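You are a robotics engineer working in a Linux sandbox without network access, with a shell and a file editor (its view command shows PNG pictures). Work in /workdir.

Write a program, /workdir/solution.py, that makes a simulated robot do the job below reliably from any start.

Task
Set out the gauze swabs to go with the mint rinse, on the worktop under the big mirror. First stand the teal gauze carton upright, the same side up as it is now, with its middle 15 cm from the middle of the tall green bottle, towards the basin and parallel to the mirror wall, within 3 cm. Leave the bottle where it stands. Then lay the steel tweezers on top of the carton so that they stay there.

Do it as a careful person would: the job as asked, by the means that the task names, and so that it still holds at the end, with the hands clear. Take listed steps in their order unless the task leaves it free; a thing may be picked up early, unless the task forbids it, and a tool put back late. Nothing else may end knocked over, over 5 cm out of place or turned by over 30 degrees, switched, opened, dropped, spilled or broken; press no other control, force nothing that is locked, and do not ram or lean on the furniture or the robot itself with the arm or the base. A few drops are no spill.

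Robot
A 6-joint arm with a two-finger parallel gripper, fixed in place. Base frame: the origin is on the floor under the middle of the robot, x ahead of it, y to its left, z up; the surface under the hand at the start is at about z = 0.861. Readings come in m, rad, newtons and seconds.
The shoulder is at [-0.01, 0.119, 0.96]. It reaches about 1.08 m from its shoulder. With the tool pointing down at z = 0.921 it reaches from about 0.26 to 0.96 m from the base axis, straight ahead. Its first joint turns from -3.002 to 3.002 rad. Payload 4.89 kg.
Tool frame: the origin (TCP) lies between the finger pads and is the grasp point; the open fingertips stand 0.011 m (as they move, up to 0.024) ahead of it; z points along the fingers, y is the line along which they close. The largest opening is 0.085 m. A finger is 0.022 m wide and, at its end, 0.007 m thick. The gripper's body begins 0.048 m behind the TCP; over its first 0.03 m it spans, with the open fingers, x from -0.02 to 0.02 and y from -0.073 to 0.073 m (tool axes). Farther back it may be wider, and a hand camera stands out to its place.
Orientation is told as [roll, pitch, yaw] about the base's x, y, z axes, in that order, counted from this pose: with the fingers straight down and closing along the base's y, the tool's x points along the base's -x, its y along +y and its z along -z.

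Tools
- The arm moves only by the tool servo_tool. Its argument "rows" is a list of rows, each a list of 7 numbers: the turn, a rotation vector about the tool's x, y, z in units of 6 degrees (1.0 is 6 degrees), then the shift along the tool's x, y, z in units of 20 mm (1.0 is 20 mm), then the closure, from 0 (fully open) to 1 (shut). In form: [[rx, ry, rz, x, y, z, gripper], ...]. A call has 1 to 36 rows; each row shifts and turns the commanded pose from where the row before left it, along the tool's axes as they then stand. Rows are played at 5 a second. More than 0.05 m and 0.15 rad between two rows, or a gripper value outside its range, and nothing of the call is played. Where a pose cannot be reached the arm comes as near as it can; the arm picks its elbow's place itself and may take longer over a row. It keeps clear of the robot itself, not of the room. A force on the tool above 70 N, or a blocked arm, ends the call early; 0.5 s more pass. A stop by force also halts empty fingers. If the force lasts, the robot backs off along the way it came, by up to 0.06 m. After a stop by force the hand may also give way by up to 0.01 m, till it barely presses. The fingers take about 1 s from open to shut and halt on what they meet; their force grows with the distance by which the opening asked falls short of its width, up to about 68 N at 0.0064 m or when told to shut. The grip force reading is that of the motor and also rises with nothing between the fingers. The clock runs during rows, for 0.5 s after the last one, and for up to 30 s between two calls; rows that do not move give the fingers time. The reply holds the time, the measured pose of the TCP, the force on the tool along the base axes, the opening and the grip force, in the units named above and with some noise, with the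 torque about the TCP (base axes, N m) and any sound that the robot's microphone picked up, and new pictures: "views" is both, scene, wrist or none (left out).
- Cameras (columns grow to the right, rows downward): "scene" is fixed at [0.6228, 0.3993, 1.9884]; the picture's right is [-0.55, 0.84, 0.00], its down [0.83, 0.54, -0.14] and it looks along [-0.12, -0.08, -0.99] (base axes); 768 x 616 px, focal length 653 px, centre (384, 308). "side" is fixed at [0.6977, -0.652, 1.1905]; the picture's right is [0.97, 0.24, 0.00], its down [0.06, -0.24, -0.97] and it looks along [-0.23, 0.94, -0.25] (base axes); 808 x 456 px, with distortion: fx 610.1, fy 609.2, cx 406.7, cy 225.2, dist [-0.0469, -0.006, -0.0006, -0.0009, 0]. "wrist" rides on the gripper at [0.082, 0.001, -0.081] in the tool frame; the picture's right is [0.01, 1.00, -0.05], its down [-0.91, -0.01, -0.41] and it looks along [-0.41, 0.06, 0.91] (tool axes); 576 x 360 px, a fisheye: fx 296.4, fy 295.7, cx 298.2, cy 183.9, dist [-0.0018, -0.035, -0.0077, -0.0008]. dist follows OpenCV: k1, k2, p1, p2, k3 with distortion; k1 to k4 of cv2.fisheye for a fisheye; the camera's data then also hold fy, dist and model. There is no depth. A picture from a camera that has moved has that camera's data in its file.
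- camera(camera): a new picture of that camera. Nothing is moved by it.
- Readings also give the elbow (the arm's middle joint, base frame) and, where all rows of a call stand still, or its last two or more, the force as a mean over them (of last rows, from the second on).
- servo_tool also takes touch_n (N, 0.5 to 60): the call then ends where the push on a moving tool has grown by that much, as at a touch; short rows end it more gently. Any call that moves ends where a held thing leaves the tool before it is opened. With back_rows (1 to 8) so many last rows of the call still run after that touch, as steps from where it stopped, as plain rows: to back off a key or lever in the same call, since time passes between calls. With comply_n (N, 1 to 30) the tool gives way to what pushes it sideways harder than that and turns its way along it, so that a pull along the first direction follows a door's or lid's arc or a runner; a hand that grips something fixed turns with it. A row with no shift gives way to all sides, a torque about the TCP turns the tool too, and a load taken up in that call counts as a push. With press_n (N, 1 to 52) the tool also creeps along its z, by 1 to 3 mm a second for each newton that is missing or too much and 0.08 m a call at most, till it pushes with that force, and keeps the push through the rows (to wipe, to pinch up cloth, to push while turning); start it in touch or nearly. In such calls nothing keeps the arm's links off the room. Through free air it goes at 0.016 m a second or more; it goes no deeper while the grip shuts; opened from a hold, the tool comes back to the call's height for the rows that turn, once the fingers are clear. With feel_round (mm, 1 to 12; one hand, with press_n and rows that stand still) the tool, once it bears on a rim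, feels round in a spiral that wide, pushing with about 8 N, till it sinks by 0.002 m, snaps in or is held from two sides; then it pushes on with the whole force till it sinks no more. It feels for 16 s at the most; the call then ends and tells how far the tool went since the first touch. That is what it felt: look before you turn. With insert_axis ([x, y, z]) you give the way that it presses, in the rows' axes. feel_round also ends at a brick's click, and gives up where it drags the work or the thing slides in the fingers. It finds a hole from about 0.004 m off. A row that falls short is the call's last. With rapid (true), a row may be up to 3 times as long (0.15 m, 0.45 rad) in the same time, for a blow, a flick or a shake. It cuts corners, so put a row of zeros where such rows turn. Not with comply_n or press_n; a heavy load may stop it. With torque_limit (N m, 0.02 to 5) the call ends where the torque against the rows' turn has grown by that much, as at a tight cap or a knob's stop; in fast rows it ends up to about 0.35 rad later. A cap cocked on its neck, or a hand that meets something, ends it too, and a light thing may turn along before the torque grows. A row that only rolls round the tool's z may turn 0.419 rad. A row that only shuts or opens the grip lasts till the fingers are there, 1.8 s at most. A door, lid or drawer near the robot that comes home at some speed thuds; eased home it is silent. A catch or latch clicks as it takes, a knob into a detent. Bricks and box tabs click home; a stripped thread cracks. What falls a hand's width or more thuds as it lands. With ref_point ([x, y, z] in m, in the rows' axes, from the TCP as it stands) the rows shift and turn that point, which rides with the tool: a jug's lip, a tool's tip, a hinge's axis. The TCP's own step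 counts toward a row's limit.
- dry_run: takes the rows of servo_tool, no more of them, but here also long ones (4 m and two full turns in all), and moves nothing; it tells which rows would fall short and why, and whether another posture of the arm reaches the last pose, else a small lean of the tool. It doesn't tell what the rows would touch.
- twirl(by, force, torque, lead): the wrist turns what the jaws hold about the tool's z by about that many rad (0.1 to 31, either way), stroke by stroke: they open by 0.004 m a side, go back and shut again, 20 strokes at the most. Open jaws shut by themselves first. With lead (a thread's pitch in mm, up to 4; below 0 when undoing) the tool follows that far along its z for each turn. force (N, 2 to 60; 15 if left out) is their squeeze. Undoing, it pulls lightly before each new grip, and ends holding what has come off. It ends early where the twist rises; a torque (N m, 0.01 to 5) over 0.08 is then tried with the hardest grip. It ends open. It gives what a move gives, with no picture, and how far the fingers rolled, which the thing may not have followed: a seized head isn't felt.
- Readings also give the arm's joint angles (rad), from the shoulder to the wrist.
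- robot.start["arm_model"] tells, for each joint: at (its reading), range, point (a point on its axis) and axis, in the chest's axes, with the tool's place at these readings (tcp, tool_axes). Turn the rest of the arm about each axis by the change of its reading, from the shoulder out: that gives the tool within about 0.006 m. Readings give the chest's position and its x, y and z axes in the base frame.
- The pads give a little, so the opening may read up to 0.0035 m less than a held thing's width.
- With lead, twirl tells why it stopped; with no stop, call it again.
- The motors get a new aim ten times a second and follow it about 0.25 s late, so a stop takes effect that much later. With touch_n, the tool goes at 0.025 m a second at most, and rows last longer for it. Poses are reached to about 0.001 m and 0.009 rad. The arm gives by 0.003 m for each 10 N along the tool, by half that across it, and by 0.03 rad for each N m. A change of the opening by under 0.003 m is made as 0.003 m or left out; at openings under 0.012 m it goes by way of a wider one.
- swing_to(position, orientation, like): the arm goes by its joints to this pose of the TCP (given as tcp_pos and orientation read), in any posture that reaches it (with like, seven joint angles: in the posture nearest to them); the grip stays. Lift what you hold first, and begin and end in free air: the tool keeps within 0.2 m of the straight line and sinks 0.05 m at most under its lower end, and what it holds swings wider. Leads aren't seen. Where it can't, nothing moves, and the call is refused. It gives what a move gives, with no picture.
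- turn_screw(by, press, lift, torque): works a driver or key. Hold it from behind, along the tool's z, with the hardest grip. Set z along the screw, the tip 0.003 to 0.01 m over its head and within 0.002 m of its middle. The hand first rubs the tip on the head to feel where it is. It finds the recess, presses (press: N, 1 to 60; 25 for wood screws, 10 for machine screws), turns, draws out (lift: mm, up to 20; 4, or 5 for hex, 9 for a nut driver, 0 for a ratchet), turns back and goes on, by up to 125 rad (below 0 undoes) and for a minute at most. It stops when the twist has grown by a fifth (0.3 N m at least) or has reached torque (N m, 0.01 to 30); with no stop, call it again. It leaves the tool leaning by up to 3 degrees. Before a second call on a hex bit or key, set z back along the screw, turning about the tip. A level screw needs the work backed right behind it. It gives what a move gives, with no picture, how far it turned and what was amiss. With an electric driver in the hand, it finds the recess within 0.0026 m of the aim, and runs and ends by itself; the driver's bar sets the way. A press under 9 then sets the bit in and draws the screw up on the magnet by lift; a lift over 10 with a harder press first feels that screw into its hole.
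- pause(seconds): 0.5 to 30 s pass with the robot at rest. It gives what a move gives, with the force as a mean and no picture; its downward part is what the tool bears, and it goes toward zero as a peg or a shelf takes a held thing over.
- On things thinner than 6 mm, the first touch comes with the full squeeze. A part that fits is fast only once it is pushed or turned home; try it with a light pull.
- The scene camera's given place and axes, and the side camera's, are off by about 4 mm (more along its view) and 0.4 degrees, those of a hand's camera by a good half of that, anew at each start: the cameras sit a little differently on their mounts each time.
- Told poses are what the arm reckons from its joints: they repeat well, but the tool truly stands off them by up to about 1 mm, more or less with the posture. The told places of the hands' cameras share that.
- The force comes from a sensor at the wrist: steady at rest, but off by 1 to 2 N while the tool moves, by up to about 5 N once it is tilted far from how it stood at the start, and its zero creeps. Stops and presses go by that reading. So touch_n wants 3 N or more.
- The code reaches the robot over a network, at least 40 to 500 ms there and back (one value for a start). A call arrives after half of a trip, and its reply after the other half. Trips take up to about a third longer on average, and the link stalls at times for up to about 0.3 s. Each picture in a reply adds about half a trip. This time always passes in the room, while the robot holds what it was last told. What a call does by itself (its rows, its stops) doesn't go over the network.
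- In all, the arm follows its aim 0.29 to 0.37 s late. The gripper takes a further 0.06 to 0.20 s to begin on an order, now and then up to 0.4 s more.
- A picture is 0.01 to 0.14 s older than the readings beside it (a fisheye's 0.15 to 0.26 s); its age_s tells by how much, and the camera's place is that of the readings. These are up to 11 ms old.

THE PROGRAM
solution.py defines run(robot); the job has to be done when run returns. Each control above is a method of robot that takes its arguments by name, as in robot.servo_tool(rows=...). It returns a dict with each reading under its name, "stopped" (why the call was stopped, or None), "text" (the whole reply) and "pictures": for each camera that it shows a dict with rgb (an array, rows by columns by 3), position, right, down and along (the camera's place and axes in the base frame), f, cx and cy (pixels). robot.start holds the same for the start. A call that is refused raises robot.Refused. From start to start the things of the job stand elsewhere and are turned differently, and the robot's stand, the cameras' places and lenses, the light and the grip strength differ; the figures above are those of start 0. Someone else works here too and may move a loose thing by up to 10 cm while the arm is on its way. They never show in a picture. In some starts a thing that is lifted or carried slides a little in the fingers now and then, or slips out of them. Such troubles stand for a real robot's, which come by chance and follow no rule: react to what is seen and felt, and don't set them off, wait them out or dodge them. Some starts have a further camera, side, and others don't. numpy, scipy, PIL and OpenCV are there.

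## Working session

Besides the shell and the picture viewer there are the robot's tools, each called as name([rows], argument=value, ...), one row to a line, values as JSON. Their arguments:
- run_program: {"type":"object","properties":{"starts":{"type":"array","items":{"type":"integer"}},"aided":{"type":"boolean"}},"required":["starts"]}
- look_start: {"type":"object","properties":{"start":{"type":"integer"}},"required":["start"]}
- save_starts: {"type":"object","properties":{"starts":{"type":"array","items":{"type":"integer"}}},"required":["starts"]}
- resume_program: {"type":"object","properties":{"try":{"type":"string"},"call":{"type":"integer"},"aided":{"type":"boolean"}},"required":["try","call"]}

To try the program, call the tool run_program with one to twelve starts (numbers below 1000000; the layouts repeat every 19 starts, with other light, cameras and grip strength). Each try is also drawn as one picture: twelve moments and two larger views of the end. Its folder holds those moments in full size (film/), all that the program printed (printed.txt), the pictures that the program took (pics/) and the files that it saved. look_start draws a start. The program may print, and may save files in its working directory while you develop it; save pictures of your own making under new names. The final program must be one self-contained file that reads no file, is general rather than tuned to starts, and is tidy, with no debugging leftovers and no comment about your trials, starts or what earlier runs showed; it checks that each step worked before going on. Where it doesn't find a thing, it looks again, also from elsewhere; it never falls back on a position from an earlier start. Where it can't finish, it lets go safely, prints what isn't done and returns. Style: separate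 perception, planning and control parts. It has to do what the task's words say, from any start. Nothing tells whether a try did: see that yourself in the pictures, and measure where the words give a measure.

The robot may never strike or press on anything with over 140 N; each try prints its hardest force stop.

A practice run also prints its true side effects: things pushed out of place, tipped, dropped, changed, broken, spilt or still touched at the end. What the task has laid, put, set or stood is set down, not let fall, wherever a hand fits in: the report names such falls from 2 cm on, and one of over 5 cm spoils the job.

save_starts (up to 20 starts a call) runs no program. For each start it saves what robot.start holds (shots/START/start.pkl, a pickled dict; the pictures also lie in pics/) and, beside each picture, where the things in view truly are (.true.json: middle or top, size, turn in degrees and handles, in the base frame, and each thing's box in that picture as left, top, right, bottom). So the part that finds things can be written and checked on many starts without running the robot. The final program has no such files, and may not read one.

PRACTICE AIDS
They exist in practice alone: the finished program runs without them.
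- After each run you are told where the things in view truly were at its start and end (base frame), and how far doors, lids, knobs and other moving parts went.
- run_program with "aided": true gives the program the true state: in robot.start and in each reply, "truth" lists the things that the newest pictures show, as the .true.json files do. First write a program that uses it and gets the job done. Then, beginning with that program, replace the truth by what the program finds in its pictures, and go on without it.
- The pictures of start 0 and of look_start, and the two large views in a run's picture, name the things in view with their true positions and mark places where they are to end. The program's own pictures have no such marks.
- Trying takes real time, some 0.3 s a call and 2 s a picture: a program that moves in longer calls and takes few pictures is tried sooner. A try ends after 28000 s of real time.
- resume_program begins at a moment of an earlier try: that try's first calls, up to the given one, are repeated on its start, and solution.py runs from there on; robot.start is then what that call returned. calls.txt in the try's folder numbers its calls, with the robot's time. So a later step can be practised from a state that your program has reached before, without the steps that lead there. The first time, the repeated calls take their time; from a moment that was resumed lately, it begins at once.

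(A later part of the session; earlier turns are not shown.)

run_program(starts=[7110,7111,7112,7113,7114,7115,7116,7117,7118])

```text
start 7110: the program ran to its end; ended at 324 s after 187 calls; force stops 0; side effects: none; picture: runs/024_start7110/film.png
truly, at the start (base frame, m): gauze box middle [0.804, 0.372, 0.895], turned 4.0 degrees; mirror worktop top [0.639, 0.208, 0.865], turned 4.0 degrees; tweezers middle [0.628, -0.143, 0.869], turned -67.0 degrees; sensor lead middle [0.642, -0.403, 0.869]; x-ray sensor middle [0.655, -0.414, 0.869], turned -66.0 degrees
truly, at the end (base frame, m): gauze box middle [0.743, 0.123, 0.895], turned 3.0 degrees; mirror worktop top [0.639, 0.208, 0.865], turned 4.0 degrees; tweezers middle [0.744, 0.126, 0.929], turned 4.0 degrees; mint rinse bottle middle [0.73, 0.27, 0.96], turned 4.0 degrees; putty base tub middle [0.988, 0.22, 0.956], turned -121.0 degrees; putty catalyst tub middle [1.042, 0.059, 0.956], turned -106.0 degrees; glove box middle [0.996, 0.389, 1.191], turned -86.0 degrees; eugenol dropper bottle middle [1.032, -0.11, 1.194], turned -86.0 degrees; polishing paste tub middle [1.016, 0.391, 0.941], turned -86.0 degrees; mirror cabinet top drawer middle [0.593, 0.178, 0.719], slid to 0.0 (shut 0.0, open 0.36); bur stand middle [1.038, -0.189, 1.178], turned -86.0 degrees
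truly, parts that move: glass cabinet left door slides from 0 (shut) to 720 (open) mm: 0 at the start, 0 to 0 on the way, 0 at the end; corner cabinet top drawer slides from 0 (shut) to 360 (open) mm: 0 at the start, 0 to 0 on the way, 0 at the end; mirror cabinet top drawer slides from 0 (shut) to 360 (open) mm: 0 at the start, 0 to 0 on the way, 0 at the end; mirror cabinet second drawer slides from 0 (shut) to 360 (open) mm: 0 at the start, 0 to 0 on the way, 0 at the end; hygiene trolley top drawer slides from 0 (shut) to 310 (open) mm: 0 at the start, 0 to 0 on the way, 0 at the end; glass cabinet right door slides from 0 (shut) to 720 (open) mm: 0 at the start, 0 to 0 on the way, 0 at the end; hygiene trolley fourth drawer slides from 0 (shut) to 310 (open) mm: 0 at the start, 0 to 0 on the way, 0 at the end; hygiene trolley third drawer slides from 0 (shut) to 310 (open) mm: 0 at the start, 0 to 0 on the way, 0 at the end
Looking again, because the carton slid in the fingers.
Looking again, because the carton slid in the fingers.
Looking again, because the carton slid in the fingers.
Looking again, because the carton slid in the fingers.
Looking again, because the carton slid in the fingers.
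The carton stands 2 mm from its goal.
The carton stands 1 mm from its goal.
Done: the carton stands beside the bottle and the tweezers lie on it.

start 7111: the program ran to its end; ended at 174 s after 90 calls; force stops 0; side effects: none; picture: runs/024_start7111/film.png
truly, at the start (base frame, m): gauze box middle [0.428, 0.37, 0.888], turned 5.0 degrees; mirror worktop top [0.587, 0.231, 0.858], turned 5.0 degrees; tweezers middle [0.519, -0.098, 0.862], turned -69.0 degrees; mint rinse bottle middle [0.512, 0.272, 0.953], turned 5.0 degrees
truly, at the end (base frame, m): gauze box middle [0.526, 0.125, 0.888], turned 5.0 degrees; mirror worktop top [0.587, 0.231, 0.858], turned 5.0 degrees; tweezers middle [0.526, 0.126, 0.922], turned 5.0 degrees; mint rinse bottle middle [0.512, 0.272, 0.953], turned 5.0 degrees; mirror cabinet top drawer middle [0.488, 0.196, 0.712], slid to 0.0529 (shut 0.0, open 0.36); paper point box middle [0.517, 0.16, 0.683], turned -85.0 degrees
truly, parts that move: glass cabinet left door slides from 0 (shut) to 720 (open) mm: 0 at the start, 0 to 0 on the way, 0 at the end; glass cabinet right door slides from 0 (shut) to 720 (open) mm: 0 at the start, 0 to 0 on the way, 0 at the end; mirror cabinet top drawer slides from 0 (shut) to 360 (open) mm: 52.9 at the start, 52.9 to 52.9 on the way, 52.9 at the end; hygiene trolley top drawer slides from 0 (shut) to 310 (open) mm: 0 at the start, 0 to 0 on the way, 0 at the end; mirror cabinet second drawer slides from 0 (shut) to 360 (open) mm: 55 at the start, 55 to 55 on the way, 55 at the end; hygiene trolley fourth drawer slides from 0 (shut) to 310 (open) mm: 0 at the start, 0 to 0 on the way, 0 at the end; corner cabinet top drawer slides from 0 (shut) to 360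 (open) mm: 0 at the start, 0 to 0 on the way, 0 at the end; corner cabinet second drawer slides from 0 (shut) to 360 (open) mm: 0 at the start, 0 to 0 on the way, 0 at the end
Looking again, because things are no longer where they were.
The carton stands 3 mm from its goal.
The carton stands 3 mm from its goal.
Done: the carton stands beside the bottle and the tweezers lie on it.

start 7112: the program ran to its end; ended at 208 s after 98 calls; force stops 0; side effects: none; picture: runs/024_start7112/film.png
truly, at the start (base frame, m): gauze box middle [0.418, 0.626, 0.884], turned 5.0 degrees; mirror worktop top [0.628, 0.276, 0.854], turned 5.0 degrees; tweezers middle [0.757, 0.031, 0.858], turned 97.0 degrees; mint rinse bottle middle [0.829, 0.135, 0.949], turned 5.0 degrees
truly, at the end (base frame, m): gauze box middle [0.845, -0.018, 0.884], turned 5.0 degrees; mirror worktop top [0.628, 0.276, 0.854], turned 5.0 degrees; tweezers middle [0.829, -0.022, 0.918], turned -175.0 degrees; eugenol dropper bottle middle [1.024, -0.038, 1.183], turned -85.0 degrees; mint rinse bottle middle [0.829, 0.135, 0.949], turned 5.0 degrees; bur stand middle [1.03, -0.118, 1.167], turned -85.0 degrees; glass cabinet right door middle [0.958, -0.225, 1.019], slid to 0.0 (shut 0.0, open 0.72); mask box middle [1.048, -0.086, 0.947], turned -85.0 degrees; bond dropper bottle middle [1.037, -0.197, 1.183], turned -85.0 degrees; putty catalyst tub middle [1.033, 0.093, 0.945], turned -85.0 degrees; primer dropper bottle middle [1.042, -0.257, 1.183], turned -85.0 degrees; putty base tub middle [1.064, -0.285, 0.945], turned -85.0 degrees; x-ray sensor middle [0.624, -0.286, 0.858], turned 5.0 degrees; sensor lead middle [0.62, -0.29, 0.857]; putty base tub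 middle [1.013, 0.333, 0.945], turned -85.0 degrees
truly, parts that move: corner cabinet top drawer slides from 0 (shut) to 360 (open) mm: 0 at the start, 0 to 0 on the way, 0 at the end; mirror cabinet top drawer slides from 0 (shut) to 360 (open) mm: 0 at the start, 0 to 0 on the way, 0 at the end; glass cabinet left door slides from 0 (shut) to 720 (open) mm: 0 at the start, 0 to 0 on the way, 0 at the end; corner cabinet second drawer slides from 0 (shut) to 360 (open) mm: 0 at the start, 0 to 0 on the way, 0 at the end; mirror cabinet second drawer slides from 0 (shut) to 360 (open) mm: 0 at the start, 0 to 0 on the way, 0 at the end; glass cabinet right door slides from 0 (shut) to 720 (open) mm: 0 at the start, 0 to 0 on the way, 0 at the end; hygiene trolley top drawer slides from 0 (shut) to 310 (open) mm: 0 at the start, 0 to 0 on the way, 0 at the end; hygiene trolley fourth drawer slides from 0 (shut) to 310 (open) mm: 0 at the start, 0 to 0 on the way, 0 at the end
The carton stands 7 mm from its goal.
The carton stands 7 mm from its goal.
Done: the carton stands beside the bottle and the tweezers lie on it.

start 7113: the program ran to its end; ended at 270 s after 130 calls; force stops 0; side effects: none; picture: runs/024_start7113/film.png
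truly, at the start (base frame, m): gauze box middle [0.59, 0.45, 0.887], turned -2.0 degrees; mirror worktop top [0.586, 0.206, 0.857], turned -2.0 degrees; tweezers middle [0.467, -0.115, 0.861], turned -168.0 degrees; glass cabinet right door middle [0.857, -0.329, 1.022], slid to 0.0 (shut 0.0, open 0.72); eugenol dropper bottle middle [0.944, -0.151, 1.186], turned -92.0 degrees; bur stand middle [0.941, -0.231, 1.17], turned -92.0 degrees; sensor lead middle [0.499, -0.381, 0.86]; x-ray sensor middle [0.499, -0.391, 0.861], turned 34.0 degrees; bond dropper bottle middle [0.939, -0.311, 1.186], turned -92.0 degrees
truly, at the end (base frame, m): gauze box middle [0.72, 0.286, 0.887], turned -2.0 degrees; mirror worktop top [0.586, 0.206, 0.857], turned -2.0 degrees; tweezers middle [0.717, 0.287, 0.921], turned 178.0 degrees; mint rinse bottle middle [0.721, 0.441, 0.952], turned -2.0 degrees; glove box middle [0.96, 0.349, 1.183], turned -92.0 degrees; glass cabinet left door middle [0.87, 0.536, 1.022], slid to 0.0 (shut 0.0, open 0.72); putty base tub middle [0.976, 0.219, 0.948], turned -92.0 degrees; polishing paste tub middle [0.98, 0.348, 0.933], turned -92.0 degrees; bond dropper bottle middle [0.965, 0.509, 1.186], turned -92.0 degrees; alcohol bottle middle [0.984, 0.488, 0.98], turned -92.0 degrees; saline bottle middle [0.968, 0.599, 1.223], turned -92.0 degrees; gum gel bottle middle [0.987, 0.568, 0.968], turned -92.0 degrees; putty catalyst tub middle [0.968, -0.021, 0.948], turned -92.0 degrees
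truly, parts that move: glass cabinet right door slides from 0 (shut) to 720 (open) mm: 0 at the start, 0 to 0 on the way, 0 at the end; glass cabinet left door slides from 0 (shut) to 720 (open) mm: 0 at the start, 0 to 0 on the way, 0 at the end; mirror cabinet top drawer slides from 0 (shut) to 360 (open) mm: 27.6 at the start, 27.6 to 27.6 on the way, 27.6 at the end; corner cabinet top drawer slides from 0 (shut) to 360 (open) mm: 0 at the start, 0 to 0 on the way, 0 at the end; mirror cabinet second drawer slides from 0 (shut) to 360 (open) mm: 0 at the start, 0 to 0 on the way, 0 at the end; corner cabinet second drawer slides from 0 (shut) to 360 (open) mm: 38.6 at the start, 38.6 to 38.6 on the way, 38.6 at the end; hygiene trolley top drawer slides from 0 (shut) to 310 (open) mm: 0 at the start, 0 to 0 on the way, 0 at the end; hygiene trolley fourth drawer slides from 0 (shut) to 310 (open) mm: 0 at the start, 0 to 0 on the way, 0 at the end
Looking again, because the carton slid in the fingers.
The carton stands 2 mm from its goal.
Looking again, because a move fell short (stopped in row 11: the held thing left the tool).
The carton stands 2 mm from its goal.
The carton stands 5 mm from its goal.
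Done: the carton stands beside the bottle and the tweezers lie on it.

start 7114: the program ran to its end; ended at 246 s after 120 calls; force stops 0; side effects: none; picture: runs/024_start7114/film.png
truly, at the start (base frame, m): gauze box middle [0.606, 0.403, 0.896], turned -7.0 degrees; mirror worktop top [0.644, 0.092, 0.866], turned -7.0 degrees; tweezers middle [0.457, -0.117, 0.87], turned -78.0 degrees
truly, at the end (base frame, m): gauze box middle [0.599, 0.065, 0.896], turned -7.0 degrees; mirror worktop top [0.644, 0.092, 0.866], turned -7.0 degrees; tweezers middle [0.602, 0.063, 0.93], turned -7.0 degrees; mint rinse bottle middle [0.612, 0.217, 0.961], turned -7.0 degrees; mirror cabinet top drawer middle [0.592, 0.071, 0.72], slid to 0.0 (shut 0.0, open 0.36)
truly, parts that move: glass cabinet right door slides from 0 (shut) to 720 (open) mm: 0 at the start, 0 to 0 on the way, 0 at the end; hygiene trolley top drawer slides from 0 (shut) to 310 (open) mm: 0 at the start, 0 to 0 on the way, 0 at the end; setting timer button slides from 0 (shut) to 3 (open) mm: -0 at the start, -0 to -0 on the way, -0 at the end; hygiene trolley fourth drawer slides from 0 (shut) to 310 (open) mm: 0 at the start, 0 to 0 on the way, 0 at the end; hygiene trolley third drawer slides from 0 (shut) to 310 (open) mm: 0 at the start, 0 to 0 on the way, 0 at the end; mirror cabinet top drawer slides from 0 (shut) to 360 (open) mm: 0 at the start, 0 to 0 on the way, 0 at the end; glass cabinet left door slides from 0 (shut) to 720 (open) mm: 0 at the start, 0 to 0 on the way, 0 at the end; corner cabinet top drawer slides from 0 (shut) to 360 (open) mm: 0 at the start, 0 to 0 on the way, 0 at the end
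Looking again, because the hand no longer finds the carton under it.
Looking again, because the carton slid in the fingers.
The carton stands 4 mm from its goal.
The carton stands 4 mm from its goal.
Done: the carton stands beside the bottle and the tweezers lie on it.

start 7115: the program ran to its end; ended at 307 s after 150 calls; force stops 0; side effects: none; picture: runs/024_start7115/film.png
truly, at the start (base frame, m): gauze box middle [0.705, 0.525, 0.891], turned 0.0 degrees; mirror worktop top [0.596, 0.195, 0.861], turned 0.0 degrees; tweezers middle [0.459, -0.07, 0.865], turned -51.0 degrees; mint rinse bottle middle [0.719, 0.102, 0.956], turned 0.0 degrees
truly, at the end (base frame, m): gauze box middle [0.72, -0.051, 0.891], turned 0.0 degrees; mirror worktop top [0.596, 0.195, 0.861], turned 0.0 degrees; tweezers middle [0.721, -0.053, 0.925], turned 0.0 degrees; mint rinse bottle middle [0.719, 0.102, 0.956], turned 0.0 degrees; eugenol dropper bottle middle [0.964, -0.151, 1.19], turned -90.0 degrees; bur stand middle [0.964, -0.231, 1.173], turned -90.0 degrees; putty catalyst tub middle [0.984, -0.021, 0.951], turned -90.0 degrees; glass cabinet right door middle [0.884, -0.332, 1.026], slid to 0.0 (shut 0.0, open 0.72); mask box middle [0.984, -0.201, 0.954], turned -90.0 degrees; bond dropper bottle middle [0.964, -0.311, 1.19], turned -90.0 degrees; primer dropper bottle middle [0.964, -0.371, 1.19], turned -90.0 degrees; putty base tub middle [0.985, 0.219, 0.951], turned -90.0 degrees
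truly, parts that move: glass cabinet left door slides from 0 (shut) to 720 (open) mm: 0 at the start, 0 to 0 on the way, 0 at the end; glass cabinet right door slides from 0 (shut) to 720 (open) mm: 0 at the start, 0 to 0 on the way, 0 at the end
Looking again, because the hand no longer finds the carton under it.
Looking again, because the carton slid in the fingers.
Looking again, because the carton slid in the fingers.
Looking again, because the carton slid in the fingers.
The carton stands 3 mm from its goal.
The carton stands 3 mm from its goal.
Done: the carton stands beside the bottle and the tweezers lie on it.

start 7116: the program ran to its end; ended at 239 s after 117 calls; force stops 0; side effects: none; picture: runs/024_start7116/film.png
truly, at the start (base frame, m): gauze box middle [0.558, 0.495, 0.881], turned 1.0 degrees; mirror worktop top [0.614, 0.226, 0.852], turned 1.0 degrees; tweezers middle [0.733, -0.029, 0.855], turned -117.0 degrees; mint rinse bottle middle [0.513, 0.256, 0.946], turned 1.0 degrees
truly, at the end (base frame, m): gauze box middle [0.522, 0.106, 0.881], turned 1.0 degrees; mirror worktop top [0.614, 0.226, 0.852], turned 1.0 degrees; tweezers middle [0.518, 0.107, 0.915], turned -180.0 degrees; mint rinse bottle middle [0.513, 0.256, 0.946], turned 1.0 degrees; mirror cabinet top drawer middle [0.534, 0.197, 0.706], slid to 0.0313 (shut 0.0, open 0.36); paper point box middle [0.561, 0.159, 0.676], turned -89.0 degrees; paper point box middle [0.62, 0.169, 0.676], turned -86.0 degrees
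truly, parts that move: mirror cabinet top drawer slides from 0 (shut) to 360 (open) mm: 31.3 at the start, 31.3 to 31.3 on the way, 31.3 at the end; hygiene trolley top drawer slides from 0 (shut) to 310 (open) mm: 0 at the start, 0 to 0 on the way, 0 at the end; hygiene trolley fourth drawer slides from 0 (shut) to 310 (open) mm: 0 at the start, 0 to 0 on the way, 0 at the end; mirror cabinet second drawer slides from 0 (shut) to 360 (open) mm: 58.9 at the start, 58.9 to 58.9 on the way, 58.9 at the end; glass cabinet left door slides from 0 (shut) to 720 (open) mm: 0 at the start, 0 to 0 on the way, 0 at the end; corner cabinet top drawer slides from 0 (shut) to 360 (open) mm: 0 at the start, 0 to 0 on the way, 0 at the end; glass cabinet right door slides from 0 (shut) to 720 (open) mm: 0 at the start, 0 to 0 on the way, 0 at the end; setting timer button slides from 0 (shut) to 3 (open) mm: -0 at the start, -0 to -0 on the way, -0 at the end
Looking again, because the carton slid in the fingers.
The carton stands 3 mm from its goal.
The carton stands 2 mm from its goal.
Done: the carton stands beside the bottle and the tweezers lie on it.

start 7117: the program ran to its end; ended at 194 s after 104 calls; force stops 0; side effects: none; picture: runs/024_start7117/film.png
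truly, at the start (base frame, m): gauze box middle [0.578, 0.512, 0.896], turned 6.0 degrees; mirror worktop top [0.573, 0.275, 0.866], turned 6.0 degrees; tweezers middle [0.467, -0.032, 0.87], turned 16.0 degrees; x-ray sensor middle [0.566, -0.272, 0.87], turned 34.0 degrees; mint rinse bottle middle [0.609, 0.312, 0.961], turned 6.0 degrees; sensor lead middle [0.566, -0.278, 0.869]; glass cabinet right door middle [0.915, -0.219, 1.031], slid to 0.0 (shut 0.0, open 0.72); eugenol dropper bottle middle [0.976, -0.03, 1.195], turned -84.0 degrees; bur stand middle [0.984, -0.109, 1.179], turned -84.0 degrees; hygiene trolley top drawer middle [0.552, -0.169, 0.697], slid to 0.0 (shut 0.0, open 0.31)
truly, at the end (base frame, m): gauze box middle [0.628, 0.165, 0.896], turned 6.0 degrees; mirror worktop top [0.573, 0.275, 0.866], turned 6.0 degrees; tweezers middle [0.626, 0.166, 0.93], turned 7.0 degrees; mint rinse bottle middle [0.609, 0.312, 0.961], turned 6.0 degrees; putty catalyst tub middle [0.983, 0.102, 0.957], turned -84.0 degrees; putty base tub middle [0.958, 0.34, 0.957], turned -84.0 degrees; eugenol dropper bottle middle [0.976, -0.03, 1.195], turned -84.0 degrees; mirror cabinet top drawer middle [0.528, 0.243, 0.721], slid to 0.0 (shut 0.0, open 0.36); glove box middle [0.924, 0.467, 1.192], turned -84.0 degrees
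truly, parts that move: glass cabinet right door slides from 0 (shut) to 720 (open) mm: 0 at the start, 0 to 0 on the way, 0 at the end; hygiene trolley top drawer slides from 0 (shut) to 310 (open) mm: 0 at the start, 0 to 0 on the way, 0 at the end; glass cabinet left door slides from 0 (shut) to 720 (open) mm: 0 at the start, 0 to 0 on the way, 0 at the end; corner cabinet top drawer slides from 0 (shut) to 360 (open) mm: 49.1 at the start, 49.1 to 49.1 on the way, 49.1 at the end; mirror cabinet top drawer slides from 0 (shut) to 360 (open) mm: 0 at the start, 0 to 0 on the way, 0 at the end; corner cabinet second drawer slides from 0 (shut) to 360 (open) mm: 0 at the start, 0 to 0 on the way, 0 at the end; mirror cabinet second drawer slides from 0 (shut) to 360 (open) mm: 71.2 at the start, 71.2 to 71.2 on the way, 71.2 at the end; hygiene trolley fourth drawer slides from 0 (shut) to 310 (open) mm: 0 at the start, 0 to 0 on the way, 0 at the end
Looking again, because the carton slid in the fingers.
The carton stands 2 mm from its goal.
The carton stands 1 mm from its goal.
Done: the carton stands beside the bottle and the tweezers lie on it.

start 7118: the program ran to its end; ended at 201 s after 112 calls; force stops 0; side effects: none; picture: runs/024_start7118/film.png
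truly, at the start (base frame, m): gauze box middle [0.837, 0.268, 0.883], turned -5.0 degrees; mirror worktop top [0.634, 0.105, 0.853], turned -5.0 degrees; tweezers middle [0.746, -0.288, 0.857], turned -68.0 degrees; mint rinse bottle middle [0.508, 0.2, 0.948], turned -5.0 degrees; corner cabinet top drawer middle [0.611, 0.384, 0.707], slid to 0.0 (shut 0.0, open 0.36)
truly, at the end (base frame, m): gauze box middle [0.494, 0.047, 0.883], turned -5.0 degrees; mirror worktop top [0.634, 0.105, 0.853], turned -5.0 degrees; tweezers middle [0.497, 0.044, 0.917], turned -5.0 degrees; mint rinse bottle middle [0.508, 0.2, 0.948], turned -5.0 degrees; mirror cabinet top drawer middle [0.583, 0.083, 0.707], slid to 0.0 (shut 0.0, open 0.36)
truly, parts that move: corner cabinet top drawer slides from 0 (shut) to 360 (open) mm: 0 at the start, 0 to 0 on the way, 0 at the end; hygiene trolley top drawer slides from 0 (shut) to 310 (open) mm: 0 at the start, 0 to 0 on the way, 0 at the end; mirror cabinet top drawer slides from 0 (shut) to 360 (open) mm: 0 at the start, 0 to 0 on the way, 0 at the end; hygiene trolley fourth drawer slides from 0 (shut) to 310 (open) mm: 0 at the start, 0 to 0 on the way, 0 at the end; mirror cabinet second drawer slides from 0 (shut) to 360 (open) mm: 0 at the start, 0 to 0 on the way, 0 at the end; hygiene trolley third drawer slides from 0 (shut) to 310 (open) mm: 0 at the start, 0 to 0 on the way, 0 at the end; glass cabinet left door slides from 0 (shut) to 720 (open) mm: 0 at the start, 0 to 0 on the way, 0 at the end; corner cabinet second drawer slides from 0 (shut) to 360 (open) mm: 0 at the start, 0 to 0 on the way, 0 at the end
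Looking again, because the carton slid in the fingers.
The carton stands 4 mm from its goal.
The carton stands 5 mm from its goal.
Done: the carton stands beside the bottle and the tweezers lie on it.
```

```bash
cd /workdir && sed -n 400,900p solution.py
```

```text
def carton_top(carton, start, end):
    """The corners of a stretch of the top, counted in lengths from the end with the teal band."""
    return carton.points(list(itertools.product((start - 0.5, end - 0.5), (-0.5, 0.5), (1,))))


def paint_carton(carton, eye, rays, sharpness, _seen):
    """How teal each ray should be: the whole carton but for the white label on its top."""
    return (paint_convex(carton.corners(), eye, rays, sharpness)
            - paint_convex(carton_top(carton, CARTON_BAND, 1), eye, rays, sharpness))


def top_grid(carton):
    """Points all over the carton's top, about a millimetre apart."""
    shares = np.meshgrid(np.linspace(-0.5, 0.5, 111), np.linspace(-0.5, 0.5, 61), indexing="ij")
    return carton.points(at_height(np.dstack(shares), 1.0))


def picture_of_top(view, carton):
    """The carton's top from straight above, in three layers: grey, teal, in view."""
    return np.array([view.sample(image, top_grid(carton)) for image in (view.grey, view.teal, view.valid)])


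def label_print(view, carton):
    """How much print shows where the label should be (0..1); the bare worktop has none."""
    grey, _, seen = picture_of_top(view, carton)[:, 35:100, 8:53]
    shade = np.log(np.maximum(grey, 0.1))
    return min(1.0, np.median(np.abs(shade - ndimage.uniform_filter(shade, 15)) * seen) / 0.03)


def find_carton(view, room, bottle=None):
    """The teal carton, standing with its label up, or None."""
    size = np.array(CARTON_SIZE)

    def build(x):
        return Box(x[:2], room.height, x[2], tuple(x[3:] if len(x) > 3 else size))

    for patch, nearest in colour_patches(view, view.teal, room):
        usable = view.valid & ~ndimage.binary_dilation(view.green > 0.5, iterations=3)
        if bottle and distance(bottle.xy, view.eye[:2]) < distance(nearest, view.eye[:2]) + size[1]:
            usable &= ~view.silhouette(bottle.corners(), 2) | (view.teal > 0.5)
        middle = view.on_plane(view.rays[patch].mean(axis=0), room.height + 0.7 * size[2])
        rough = [fit_shape(view, view.teal, usable, build, paint_carton,
                           [*(middle + 0.25 * size[0] * heading(yaw)), yaw], lambda x: [], (7, 3))
                 for yaw in room.yaw + np.arange(8) * np.pi / 4]
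        distinct = []
        for numbers, _ in sorted(rough, key=lambda fit: -fit[1]):
            if all(abs(wrap(numbers[2] - other[2])) > 0.5 for other in distinct):
                distinct.append(numbers)
        fine = [fit_shape(view, view.teal, usable, build, paint_carton, [*numbers, *size],
                          lambda x: 60 * (x[3:] / size - 1), (2, 1)) for numbers in distinct[:3]]
        numbers, overlap = max(fine, key=lambda fit: fit[1] + 0.08 * label_print(view, build(fit[0])))
        carton = build(numbers)
        if (overlap > 0.65 and np.abs(numbers[3:] / size - 1).max() < 0.15
                and picture_of_top(view, carton)[1, 35:100, 8:53].mean() < 0.4
                and share_in_view(view, usable, carton_top(carton, 0, CARTON_BAND)) > 0.9):
            return carton
    return None


def breadth(spots, weights=None):
    return float(np.sqrt(12 * max(np.linalg.eigvalsh(np.cov(spots.T, aweights=weights))[0], 0)))


def long_axis(spots, weights):
    """Middle, direction, length and width of a streak of weighted spots."""
    aside = np.zeros(len(spots))
    for _ in range(5):
        trust = weights ** 2 * np.exp(-(aside / 0.018) ** 2) + 1e-9
        mean = np.average(spots, axis=0, weights=trust)
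        axes = np.linalg.eigh(np.cov(spots.T, aweights=trust))[1]
        aside, along = ((spots - mean) @ axes).T
    core = along[np.abs(aside) < np.abs(aside).min() + 0.012]
    return (mean + axes[:, 1] * (core.min() + core.max()) / 2, float(np.arctan2(axes[1, 1], axes[0, 1])),
            np.ptp(core), breadth(spots, weights))


def worktop_marks(view, points, seen, cell):
    """How much each place of a map of the worktop stands out, and which places are bare enough to tell."""
    shade, seen = view.sample(np.log(view.grey), points), seen.copy()

    def contrast():
        nearest = ndimage.distance_transform_edt(~seen, return_distances=False, return_indices=True)
        levels = np.clip(shade[tuple(nearest)] * 128 + 176.5, 0, 255).astype(np.uint8)
        return (shade - (cv2.medianBlur(levels, int(0.06 / cell) | 1) - 176.0) / 128).astype(np.float32)

    # Sprawling dark things, such as a coiled lead, are left out.
    labels, _ = ndimage.label(ndimage.binary_dilation(seen & (contrast() < -0.45)))
    for index in np.flatnonzero(np.bincount(labels.ravel())[1:] > 100) + 1:
        if breadth(points[labels == index, :2]) > 0.04:
            seen &= ndimage.distance_transform_edt(labels != index) * cell > 0.008
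    return masked_blur(np.abs(contrast()), seen, 0.002 / cell) * seen, seen


def crispness(view, streak, usable):
    """The fine contrast across a streak; a shadow or a reflection on the worktop has next to none."""
    shade = np.log(view.grey)
    fine = (masked_blur(shade, usable, 3.0) - masked_blur(shade, usable, 1.0)) * usable
    shares = np.dstack(np.meshgrid(np.linspace(-0.4, 0.4, 30), np.linspace(-0.8, 0.8, 25), indexing="ij"))
    return float(np.median(np.ptp(view.sample(fine, streak.points(at_height(shares, 0.5))), axis=1)))


def find_tweezers(view, room, standing):
    """The tweezers, a straight streak of their length with bare worktop around it, or None."""
    cell, reach = 0.0015, min(0.45, 1.8 * (view.eye[2] - room.height))
    grid = room.place(*np.meshgrid(np.arange(-0.02, WORKTOP_DEPTH + 0.01, cell),
                                   view.eye[:2] @ room.along + np.arange(-reach, reach, cell)))
    points = at_height(grid, room.height + TWEEZERS_SIZE[2] / 2)
    hidden = np.any([view.silhouette(thing.corners(), 4) for thing in standing], axis=0)
    covered = view.sample(hidden, points) > 0.01
    coloured = ~covered & (view.sample(solid_part(view.green + view.teal), points) > 0.01)
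    inside = ndimage.binary_erosion(np.ones_like(covered), iterations=int(0.018 / cell))
    seen = inside & ~covered & ~coloured & (view.sample(view.valid, points) > 0.99)
    if not seen.any():
        return None
    marks, seen = worktop_marks(view, points, seen, cell)

    found, best = None, 0.0
    for level in (0.04, 0.06, 0.09, 0.13, 0.18, 0.24):
        labels, _ = ndimage.label(marks > level)
        for index in np.flatnonzero(np.bincount(labels.ravel())[1:] * cell ** 2 > 0.0009) + 1:
            streak = labels == index
            weights = np.minimum(marks[streak], 0.35)
            middle, yaw, length, width = long_axis(grid[streak], weights)
            if not (0.115 < length < 0.18 and 0.009 < width < 0.04 and weights.mean() > 0.08):
                continue
            away = ndimage.distance_transform_edt(~streak) * cell
            ring = (away > 0.008) & (away < 0.018)
            bare = (seen & (marks < 0.09))[ring].mean()
            beside_thing = bare > 0.4 and bare + covered[ring].mean() > 0.75 and weights.mean() > 0.17
            score = (np.exp(-((length - TWEEZERS_SIZE[0]) / 0.025) ** 2 - (width / 0.04) ** 2)
                     * np.sqrt(weights.mean()) * bare)
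            tweezers = Box(middle, room.height, yaw, TWEEZERS_SIZE)
            if ((bare > 0.68 or beside_thing) and coloured[ring].mean() < 0.02 and score > best
                    and crispness(view, tweezers, view.valid & ~hidden) > 0.06):
                found, best = tweezers, score
    return found


def changes_on_top(top, bare_top):
    """How much each place of the carton's top differs from its bare look, once the two are aligned."""
    def layers(picture):
        shade = np.log(np.maximum(picture[0], 0.1))
        return np.array([cv2.GaussianBlur(layer, (0, 0), 1.2) for layer in (shade, picture[1])])

    now, before, options = layers(top), layers(bare_top), []
    for shift in itertools.product(range(-3, 4), repeat=2):
        shade, teal = now - np.roll(before, shift, axis=(1, 2))
        change = np.abs(shade - np.median(shade)) + 0.5 * np.abs(teal)
        options.append((np.minimum(change, 0.4) * top[2] * bare_top[2])[4:-4, 4:-4])
    return min(options, key=np.mean)


def find_tweezers_on_top(view, carton, bare_top):
    """The tweezers, a new straight streak that runs across most of the carton's top, or None."""
    changes = changes_on_top(picture_of_top(view, carton), bare_top).ravel()
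    spots = top_grid(carton)[4:-4, 4:-4, :2].reshape(-1, 2) - carton.xy
    found, best = None, 0.14
    for yaw, offset in itertools.product(np.radians(np.arange(0, 180, 3)), np.arange(-0.026, 0.027, 0.002)):
        normal = heading(yaw + np.pi / 2)
        aside = np.abs(spots @ normal - offset)
        strip = np.flatnonzero(aside < 0.006)
        if len(strip) > 400:
            stretches = np.array_split(strip[np.argsort(spots[strip] @ heading(yaw))], 6)
            strengths = [changes[stretch].mean() for stretch in stretches]
            beside = np.percentile(changes[aside > 0.014], 25)      # one side may lie in their shadow
            score = (np.sort(strengths)[1] + np.mean(strengths)) / 2 - beside
            if score > best:
                found, best = Box(carton.xy + offset * normal, carton.top, yaw, TWEEZERS_SIZE), score
    return found


def carton_shift(view, carton):
    """How far from its expected place the carton stands between the open fingers; infinite if it is gone."""
    numbers, overlap = fit_shape(view, view.teal, view.valid, lambda x: replace(carton, xy=x[:2], yaw=x[2]),
                                 paint_carton, [*carton.xy, carton.yaw], lambda x: [], (7, 3))
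    return distance(numbers[:2], carton.xy) if overlap > 0.7 else np.inf


def tweezers_shift(view, tweezers):
    """How far along their length from their expected place the tweezers' edges show between the open fingers."""
    along, across = np.arange(-0.18, 0.18, 0.001), np.arange(-0.016, 0.0161, 0.0005)
    shares = np.dstack(np.meshgrid(along, across, indexing="ij")) / tweezers.size[:2]
    points = tweezers.points(at_height(shares, 0.5))
    seen = ndimage.minimum_filter(view.sample(view.valid, points) > 0.99, 3)
    shade = ndimage.gaussian_filter(view.sample(np.log(view.grey), points), (2, 1), order=(0, 1))
    edges = (np.abs(shade) * seen).max(axis=1)
    votes = np.clip(edges / 0.04 - 1, -1, 1) * (seen.mean(axis=1) > 0.5)
    shifts = np.arange(-0.1, 0.101, 0.002)
    scores = (np.abs(along - shifts[:, None]) < tweezers.size[0] / 2) @ votes - 150 * np.abs(shifts)
    return abs(shifts[scores.argmax()])


def carton_has_slid(gripped, view):
    """Tell whether the held carton's teal shows elsewhere in the picture than when it was gripped."""
    before, now = (solid_part(picture.teal) & gripped.valid & view.valid for picture in (gripped, view))
    near = ndimage.binary_dilation(before, iterations=25)
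    return ((before ^ now) & near).sum() > 0.15 * before.sum()


# --------------------------------------------------------------------------
# Planning
#
# A pose is [x, y, z, yaw, pitch]: the TCP, the direction in which the hand
# faces (away from its camera), and its lean about the closing line.
# --------------------------------------------------------------------------

TRAVEL_HEIGHT = 0.25        # of the TCP over the worktop: the fingers pass over the bottle
CARRY_LIFT = 0.022          # loads travel low, so that they have no height to fall from
LEG_LENGTH = 0.16           # how far a load travels between two looks
COMFORTABLE_GAP = 0.03
LEAST_GAP = 0.003
BASIN_SURROUND = 0.25       # the clutter round the basin is given this much room
CARTON_GRIP_DEPTH = 0.02    # of the TCP under the carton's top
TWEEZERS_OPENING = 0.042


def tool_axes(poses):
    return Rotation.from_euler("ZY", np.asarray(poses)[..., 3:]).as_matrix() @ TOOL_DOWN


def with_height(pose, z):
    return np.array([pose[0], pose[1], z, pose[3], pose[4]])


def pose_distance(a, b):
    """The way between poses, with turns counted as the way that the hand's rim goes."""
    return np.linalg.norm((b - a) * (1, 1, 1, 0.1, 0.2), axis=-1)


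def poses_between(a, b, spacing=0.01):
    return np.linspace(a, b, int(pose_distance(a, b) / spacing) + 2)


def first_leg(route):
    """The part of a route to go before the next look, such that whole legs remain."""
    gone = np.cumsum([0] + [pose_distance(a, b) for a, b in zip(route, route[1:])])
    length = gone[-1] - LEG_LENGTH * max(0, np.ceil(gone[-1] / LEG_LENGTH - 1.3))
    end = np.array([np.interp(length, gone, values) for values in np.transpose(route)])
    return [pose for pose, way in zip(route, gone) if 0 < way < length] + [end]


def taller(obstacles, thing):
    """The obstacles that rise above a thing's foot, which leaves out what it lies on."""
    return [obstacle for obstacle in obstacles if obstacle.top > thing.foot + 0.005]


@dataclass(frozen=True)
class Grip:
    """A thing together with a pose of the hand that holds it."""
    thing: Box
    pose: np.ndarray

    def pose_for(self, target):
        """The hand's pose that puts the thing at the target."""
        turn = target.yaw - self.thing.yaw
        offset = about_z(turn) @ (self.pose[:3] - at_height(self.thing.xy, self.thing.foot))
        return np.array([*(at_height(target.xy, target.foot) + offset), self.pose[3] + turn, self.pose[4]])

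    def thing_at(self, pose):
        """Where the thing is when the hand has this pose."""
        turn = pose[3] - self.pose[3]
        foot = pose[:3] + about_z(turn) @ (at_height(self.thing.xy, self.thing.foot) - self.pose[:3])
        return Box(foot[:2], foot[2], self.thing.yaw + turn, self.thing.size)

    def balls(self):
        """Points on the thing's outline, as balls without girth in the tool's frame."""
        outline = self.thing.points(list(itertools.product(np.linspace(-0.5, 0.5, 5), (-0.5, 0.5), (0,)))
                                    + [(-0.5, 0, 0), (0.5, 0, 0)])
        return at_height((outline - self.pose[:3]) @ tool_axes(self.pose), 0.0)


class Body:
    """The hand, the wrist and the forearm's end as balls, and what the arm can reach."""

    def __init__(self, start):
        model = start["arm_model"]
        chest = np.array(start["chest position"])
        base, shoulder, _, elbow, forearm_end, wrist_corner, flange = np.array(model["point"]) + chest
        across, down = np.array(model["axis"][1]), np.array(model["axis"][6])
        tcp = np.array(model["tcp"]) + chest
        wrist = flange + down * ((wrist_corner - flange) @ down)
        self.shoulder = np.array([base[0], base[1], shoulder[2]])
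        self.hand_length = distance(wrist, tcp)
        self.wrist_offset = (wrist - base) @ across
        self.wrist_links = distance(wrist, wrist_corner), distance(wrist_corner, forearm_end)
        self.arm_length = sum(np.linalg.norm(np.cross(b - a, across))
                              for a, b in ((shoulder, elbow), (elbow, forearm_end)))
        self.roll_limit = min(np.abs(model["range"][6])) - 0.2
        axes = Rotation.from_euler("xyz", start["orientation"]).as_matrix() @ TOOL_DOWN
        self.camera = (np.array(start["pictures"]["wrist"]["position"]) - start["tcp_pos"]) @ axes

    def hand_balls(self, opening):
        """Rows of x, y, z and radius in the tool's frame."""
        tip, pad = fingertip_reach(opening), opening / 2
        finger = [(0.007, pad + 0.004, tip - 0.005, 0.005), (0.005, pad + 0.007, tip - 0.022, 0.007),
                  (0.008, pad + 0.008, tip - 0.045, 0.012), (0.007, pad + 0.019, tip - 0.060, 0.013),
                  (0.007, 0.052 + pad / 5, -0.080, 0.013), (0.0, 0.025, -0.072, 0.024)]
        balls = [(x * a, y * b, z, r) for x, y, z, r in finger for a in (-1, 1) for b in (-1, 1)]
        balls += [(0, 0, z, 0.042) for z in np.linspace(-0.105, -self.hand_length - 0.02, 6)]
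        balls += [(-0.044, y, z, 0.017) for y in (-0.012, 0.012) for z in (-0.085, -0.1)]
        balls += [(*(self.camera + (0.003, 0, -0.007)), 0.024), (0.055, 0, -0.105, 0.014)]
        return np.array(balls)

    def wrist(self, poses):
        """The arm's azimuth, its cross axis, the wrist's middle, its corner and the forearm's end."""
        down = tool_axes(poses)[:, :, 2]
        middle = poses[:, :3] - self.hand_length * down
        out = middle[:, :2] - self.shoulder[:2]
        azimuth = np.arctan2(out[:, 1], out[:, 0]) - np.arcsin(
            np.clip(self.wrist_offset / np.linalg.norm(out, axis=1), -1, 1))
        across = at_height(heading(azimuth + np.pi / 2).T, 0.0)
        back = np.cross(across, down)
        corner = middle + self.wrist_links[0] * back / np.linalg.norm(back, axis=1, keepdims=True)
        return azimuth, across, middle, corner, corner - self.wrist_links[1] * across

    def gaps(self, poses, balls, obstacles):
        """For each pose, the least distance to the obstacles; negative if it is out of reach."""
        poses = np.atleast_2d(poses)
        azimuth, across, middle, corner, end = self.wrist(poses)
        arm = [middle + (corner - middle) * share for share in (0.5, 1.15)]
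        arm += [corner + (end - corner) * share for share in (-0.15, 0.5, 1.15)]
        arm += [end - np.cross(across, UP) * length for length in (0.06, 0.12)]
        hand = poses[:, None, :3] + np.einsum("nij,kj->nki", tool_axes(poses), balls[:, :3])
        centres = np.concatenate([hand, np.stack(arm, axis=1)], axis=1)
        radii = np.append(balls[:, 3], np.full(len(arm), 0.048))
        gaps = np.min([(obstacle.gap(centres) - radii).min(axis=1) for obstacle in obstacles], axis=0)
        reachable = ((np.linalg.norm(end - self.shoulder, axis=1) < self.arm_length - 0.01)
                     & (np.linalg.norm((middle - self.shoulder)[:, :2], axis=1) > 0.21)
                     & (np.abs(azimuth - poses[:, 3]) < self.roll_limit))
        return np.where(reachable, gaps, -1.0)


class Planner:
    def __init__(self, body, room, basin):
        self.body, self.room, self.basin = body, room, basin
        self.travel_height = room.height + TRAVEL_HEIGHT

    def viewpoint(self, xy):
        """A pose within reach and clear of the cabinet from which the camera looks down on a place."""
        xy = self.room.place(np.clip(self.room.wall_gap(xy), 0.12, WORKTOP_DEPTH - 0.05), xy @ self.room.along)
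        out = xy - self.body.shoulder[:2]
        xy = self.body.shoulder[:2] + out * min(1.0, self.body.arm_length / np.linalg.norm(out))
        return np.array([*xy, self.travel_height, self.room.yaw, 0.0])

    def is_over(self, tcp, thing):
        """Tell whether the hand is about straight over a thing, or as nearly as it can be."""
        return min(distance(tcp[:2], thing.xy), distance(tcp[:2], self.viewpoint(thing.xy)[:2])) < 0.08

    def free_spots(self, near, keep_clear):
        """Open places within reach as (cost, place): near one place and well away from some others."""
        spots = self.room.place(*np.meshgrid((0.16, 0.23, 0.30, 0.37), np.arange(-0.3, 0.65, 0.05))).reshape(-1, 2)
        options = []
        for xy in spots[self.basin.gap(at_height(spots, self.room.height)) > BASIN_SURROUND]:
            space = min([distance(xy, place) for place in keep_clear] + [0.25])
            if space > 0.15 and distance(xy, self.body.shoulder[:2]) < self.body.arm_length:
                options.append((5 * distance(xy, near) + 20 * (0.25 - space), xy))
        return sorted(options, key=lambda option: option[0])

    def tightness(self, poses, balls, obstacles):
        """The cost of coming straight down to each pose; infinite where something is in the way."""
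        poses = np.array(poses)
        columns = np.repeat(poses[None], 8, axis=0)
        columns[..., 2] += np.linspace(0, 1, 8)[:, None] ** 2 * (self.travel_height - poses[:, 2])
        gaps = self.body.gaps(columns.reshape(-1, 5), balls, [self.room, *obstacles]).reshape(8, -1).min(axis=0)
        return np.where(gaps < LEAST_GAP, np.inf, 6 * np.maximum(1 - gaps / COMFORTABLE_GAP, 0) ** 2)

    def grips(self, thing, height, opening, shifts, pitches, obstacles):
        """The free grips across the thing's width as (cost, grip), best first."""
        options = []
        for turns, shift, pitch in itertools.product((-1, 0, 1), shifts, np.radians(pitches)):
            yaw = self.room.yaw + wrap(thing.yaw - self.room.yaw, np.pi) + turns * np.pi
            pose = np.array([*(thing.xy + shift * heading(yaw)), thing.foot + height, yaw, pitch])
            cost = (0.3 * abs(yaw - self.room.yaw) + 30 * abs(shift) + 1000 * shift ** 2
                    + 1.5 * abs(pitch) + 6 * pitch ** 2)
            options.append((cost, Grip(thing, pose)))
        tight = self.tightness([grip.pose for _, grip in options], self.body.hand_balls(opening),
                               taller(obstacles, thing))
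        return sorted(((cost + extra, grip) for (cost, grip), extra in zip(options, tight) if extra < np.inf),
                      key=lambda option: option[0])

    def carton_grips(self, carton, obstacles):
        return self.grips(carton, carton.size[2] - CARTON_GRIP_DEPTH, FULL_OPENING,
                          np.linspace(-0.04, 0.04, 9), np.linspace(-24, 24, 7), obstacles)

    def tweezers_grips(self, tweezers, obstacles):
        return self.grips(tweezers, fingertip_reach(0) + 0.002, TWEEZERS_OPENING,
                          np.linspace(-0.048, 0.048, 9), np.linspace(-21, 21, 7), obstacles)

    def carton_targets(self, carton, goal):
        """Where the carton may stand, as (cost, place): best on the goal and square to the wall."""
        shifts = [np.zeros(2)] + [size * heading(self.room.yaw + k * np.pi / 4)
                                  for size in (0.007, 0.014) for k in range(8)]
        return [(120 * np.linalg.norm(shift) + 2 * abs(np.sin(turn)),
                 Box(goal + shift, self.room.height, self.room.yaw + turn, carton.size))
                for shift in shifts for turn in np.arange(4) * np.pi / 2
                if self.room.edge_gap(goal + shift) > 0.02]

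    def tweezers_targets(self, carton):
        """Where the tweezers may lie on the carton: best in the middle and along its length."""
        return [(50 * abs(shift) + 2 * abs(np.sin(turn)),
                 Box(carton.xy + shift * heading(carton.yaw), carton.top, carton.yaw + turn, TWEEZERS_SIZE))
                for shift in (0, -0.01, 0.01, -0.018, 0.018) for turn in np.arange(24) * np.pi / 12]

    def parking_targets(self, thing, keep_clear):
        """Where a thing that is in the way may wait."""
        return [(cost, Box(xy, self.room.height, self.room.yaw + turn, thing.size))
                for cost, xy in self.free_spots(thing.xy, keep_clear)[:12] for turn in (0, np.pi)]

    def best_target(self, grip, targets, opening, obstacles):
        """The best free target for a gripped thing as (cost, place), or None."""
        options = []
        for cost, target in targets:
            turn = wrap(target.yaw - grip.thing.yaw)
            options.append((cost + 0.2 * abs(turn), replace(target, yaw=grip.thing.yaw + turn)))
        if not options:
            return None
        poses = np.array([grip.pose_for(target) for _, target in options])
        beside = taller(obstacles, options[0][1])
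        costs = (np.array([cost for cost, _ in options]) + 0.3 * np.abs(poses[:, 3] - self.room.yaw)
                 + self.tightness(poses, self.body.hand_balls(opening), beside)
                 + 0.5 * self.tightness(poses, grip.balls(), beside))
        return (costs.min(), options[costs.argmin()][1]) if costs.min() < np.inf else None

    def best_grip(self, grips, targets, opening, obstacles):
        """The grip that does best for picking up and setting down together, or None."""
        best, least = None, np.inf
        for cost, grip in grips:
            if cost >= least:
                break
            target = self.best_target(grip, targets, opening, obstacles)
            if target and cost + target[0] < least:
                best, least = grip, cost + target[0]
        return best

    def path(self, start, end, opening, obstacles, grip=None):
        """Poses from start to end that lead round the obstacles; a load stays low and over the worktop."""
        balls = self.body.hand_balls(opening)
        levels = [end[2]] + [start[2]] * int(abs(start[2] - end[2]) > 0.005)
        if grip:
            balls = np.vstack([balls, grip.balls()])
            levels.append(self.travel_height)
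        low = min(levels)

        def toll(poses):
            gaps = self.body.gaps(poses, balls, [self.room, *obstacles])
            price = 1 + (0.04 / np.maximum(gaps, LEAST_GAP)) ** 3 + 1e7 * np.maximum(LEAST_GAP - gaps, 0)
            if grip:
                price += 150 * (poses[:, 2] - low) + 400 * np.maximum(0.08 - self.room.edge_gap(poses[:, :2]), 0)
            return price

        route = [start, end]
        if toll(poses_between(start, end)).max() > 2:
            route = straighten([start, *self.lattice_route(start, end, levels, toll)[1:-1], end], toll)
        gaps = self.body.gaps(np.vstack([poses_between(a, b) for a, b in zip(route, route[1:])]),
                              balls, [self.room, *obstacles])
        if gaps.min() < min(LEAST_GAP, gaps[0] - 0.002, gaps[-1] - 0.002):
            raise Trouble("there is no free way for the hand")
        return route

    def lattice_route(self, start, end, levels, toll):
        """The cheapest route on a lattice of places, heights and stages of the hand's turn."""
        ends = start[:2] @ self.room.along, end[:2] @ self.room.along
        stages = int(np.abs(end - start)[3:].max() / 0.4 + 1.9)
        gap, along, z, stage = np.meshgrid(
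            np.arange(0.04, WORKTOP_DEPTH, 0.02), np.arange(min(ends) - 0.14, max(ends) + 0.15, 0.02),
            np.unique(levels), np.linspace(0, 1, stages), indexing="ij")
        nodes = np.column_stack([self.room.place(gap.ravel(), along.ravel()), z.ravel(),
                                 start[3:] + stage.reshape(-1, 1) * (end - start)[3:]])
        prices, index = toll(nodes), np.arange(len(nodes)).reshape(gap.shape)
        a = np.concatenate([np.delete(index, -1, axis).ravel() for axis in range(4)])
        b = np.concatenate([np.delete(index, 0, axis).ravel() for axis in range(4)])
        graph = sparse.csr_matrix((pose_distance(nodes[a], nodes[b]) * (prices[a] + prices[b]), (a, b)),
                                  shape=(len(nodes),) * 2)
        _, onward = dijkstra(graph, directed=False, indices=pose_distance(nodes, end).argmin(),
                             return_predecessors=True)
        route = [pose_distance(nodes, start).argmin()]
        while onward[route[-1]] >= 0:
            route.append(onward[route[-1]])
        return nodes[route]


def straighten(route, toll):
    """Replace stretches of a route by straight lines wherever that costs no more."""
    def cost(a, b):
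        return toll(poses_between(a, b, 0.005)).mean() * pose_distance(a, b)

    spent = np.cumsum([0] + [cost(a, b) for a, b in zip(route, route[1:])])
    kept = [0]
    while kept[-1] < len(route) - 1:
        i = kept[-1]
        kept.append(next((j for j in range(len(route) - 1, i + 1, -1)
                          if cost(route[i], route[j]) <= spent[j] - spent[i]), i + 1))
    return [route[i] for i in kept]


# --------------------------------------------------------------------------
# Control
# --------------------------------------------------------------------------

ROW_SHIFT, ROW_TURN, ROWS_PER_CALL = 0.02, np.radians(6), 36
```

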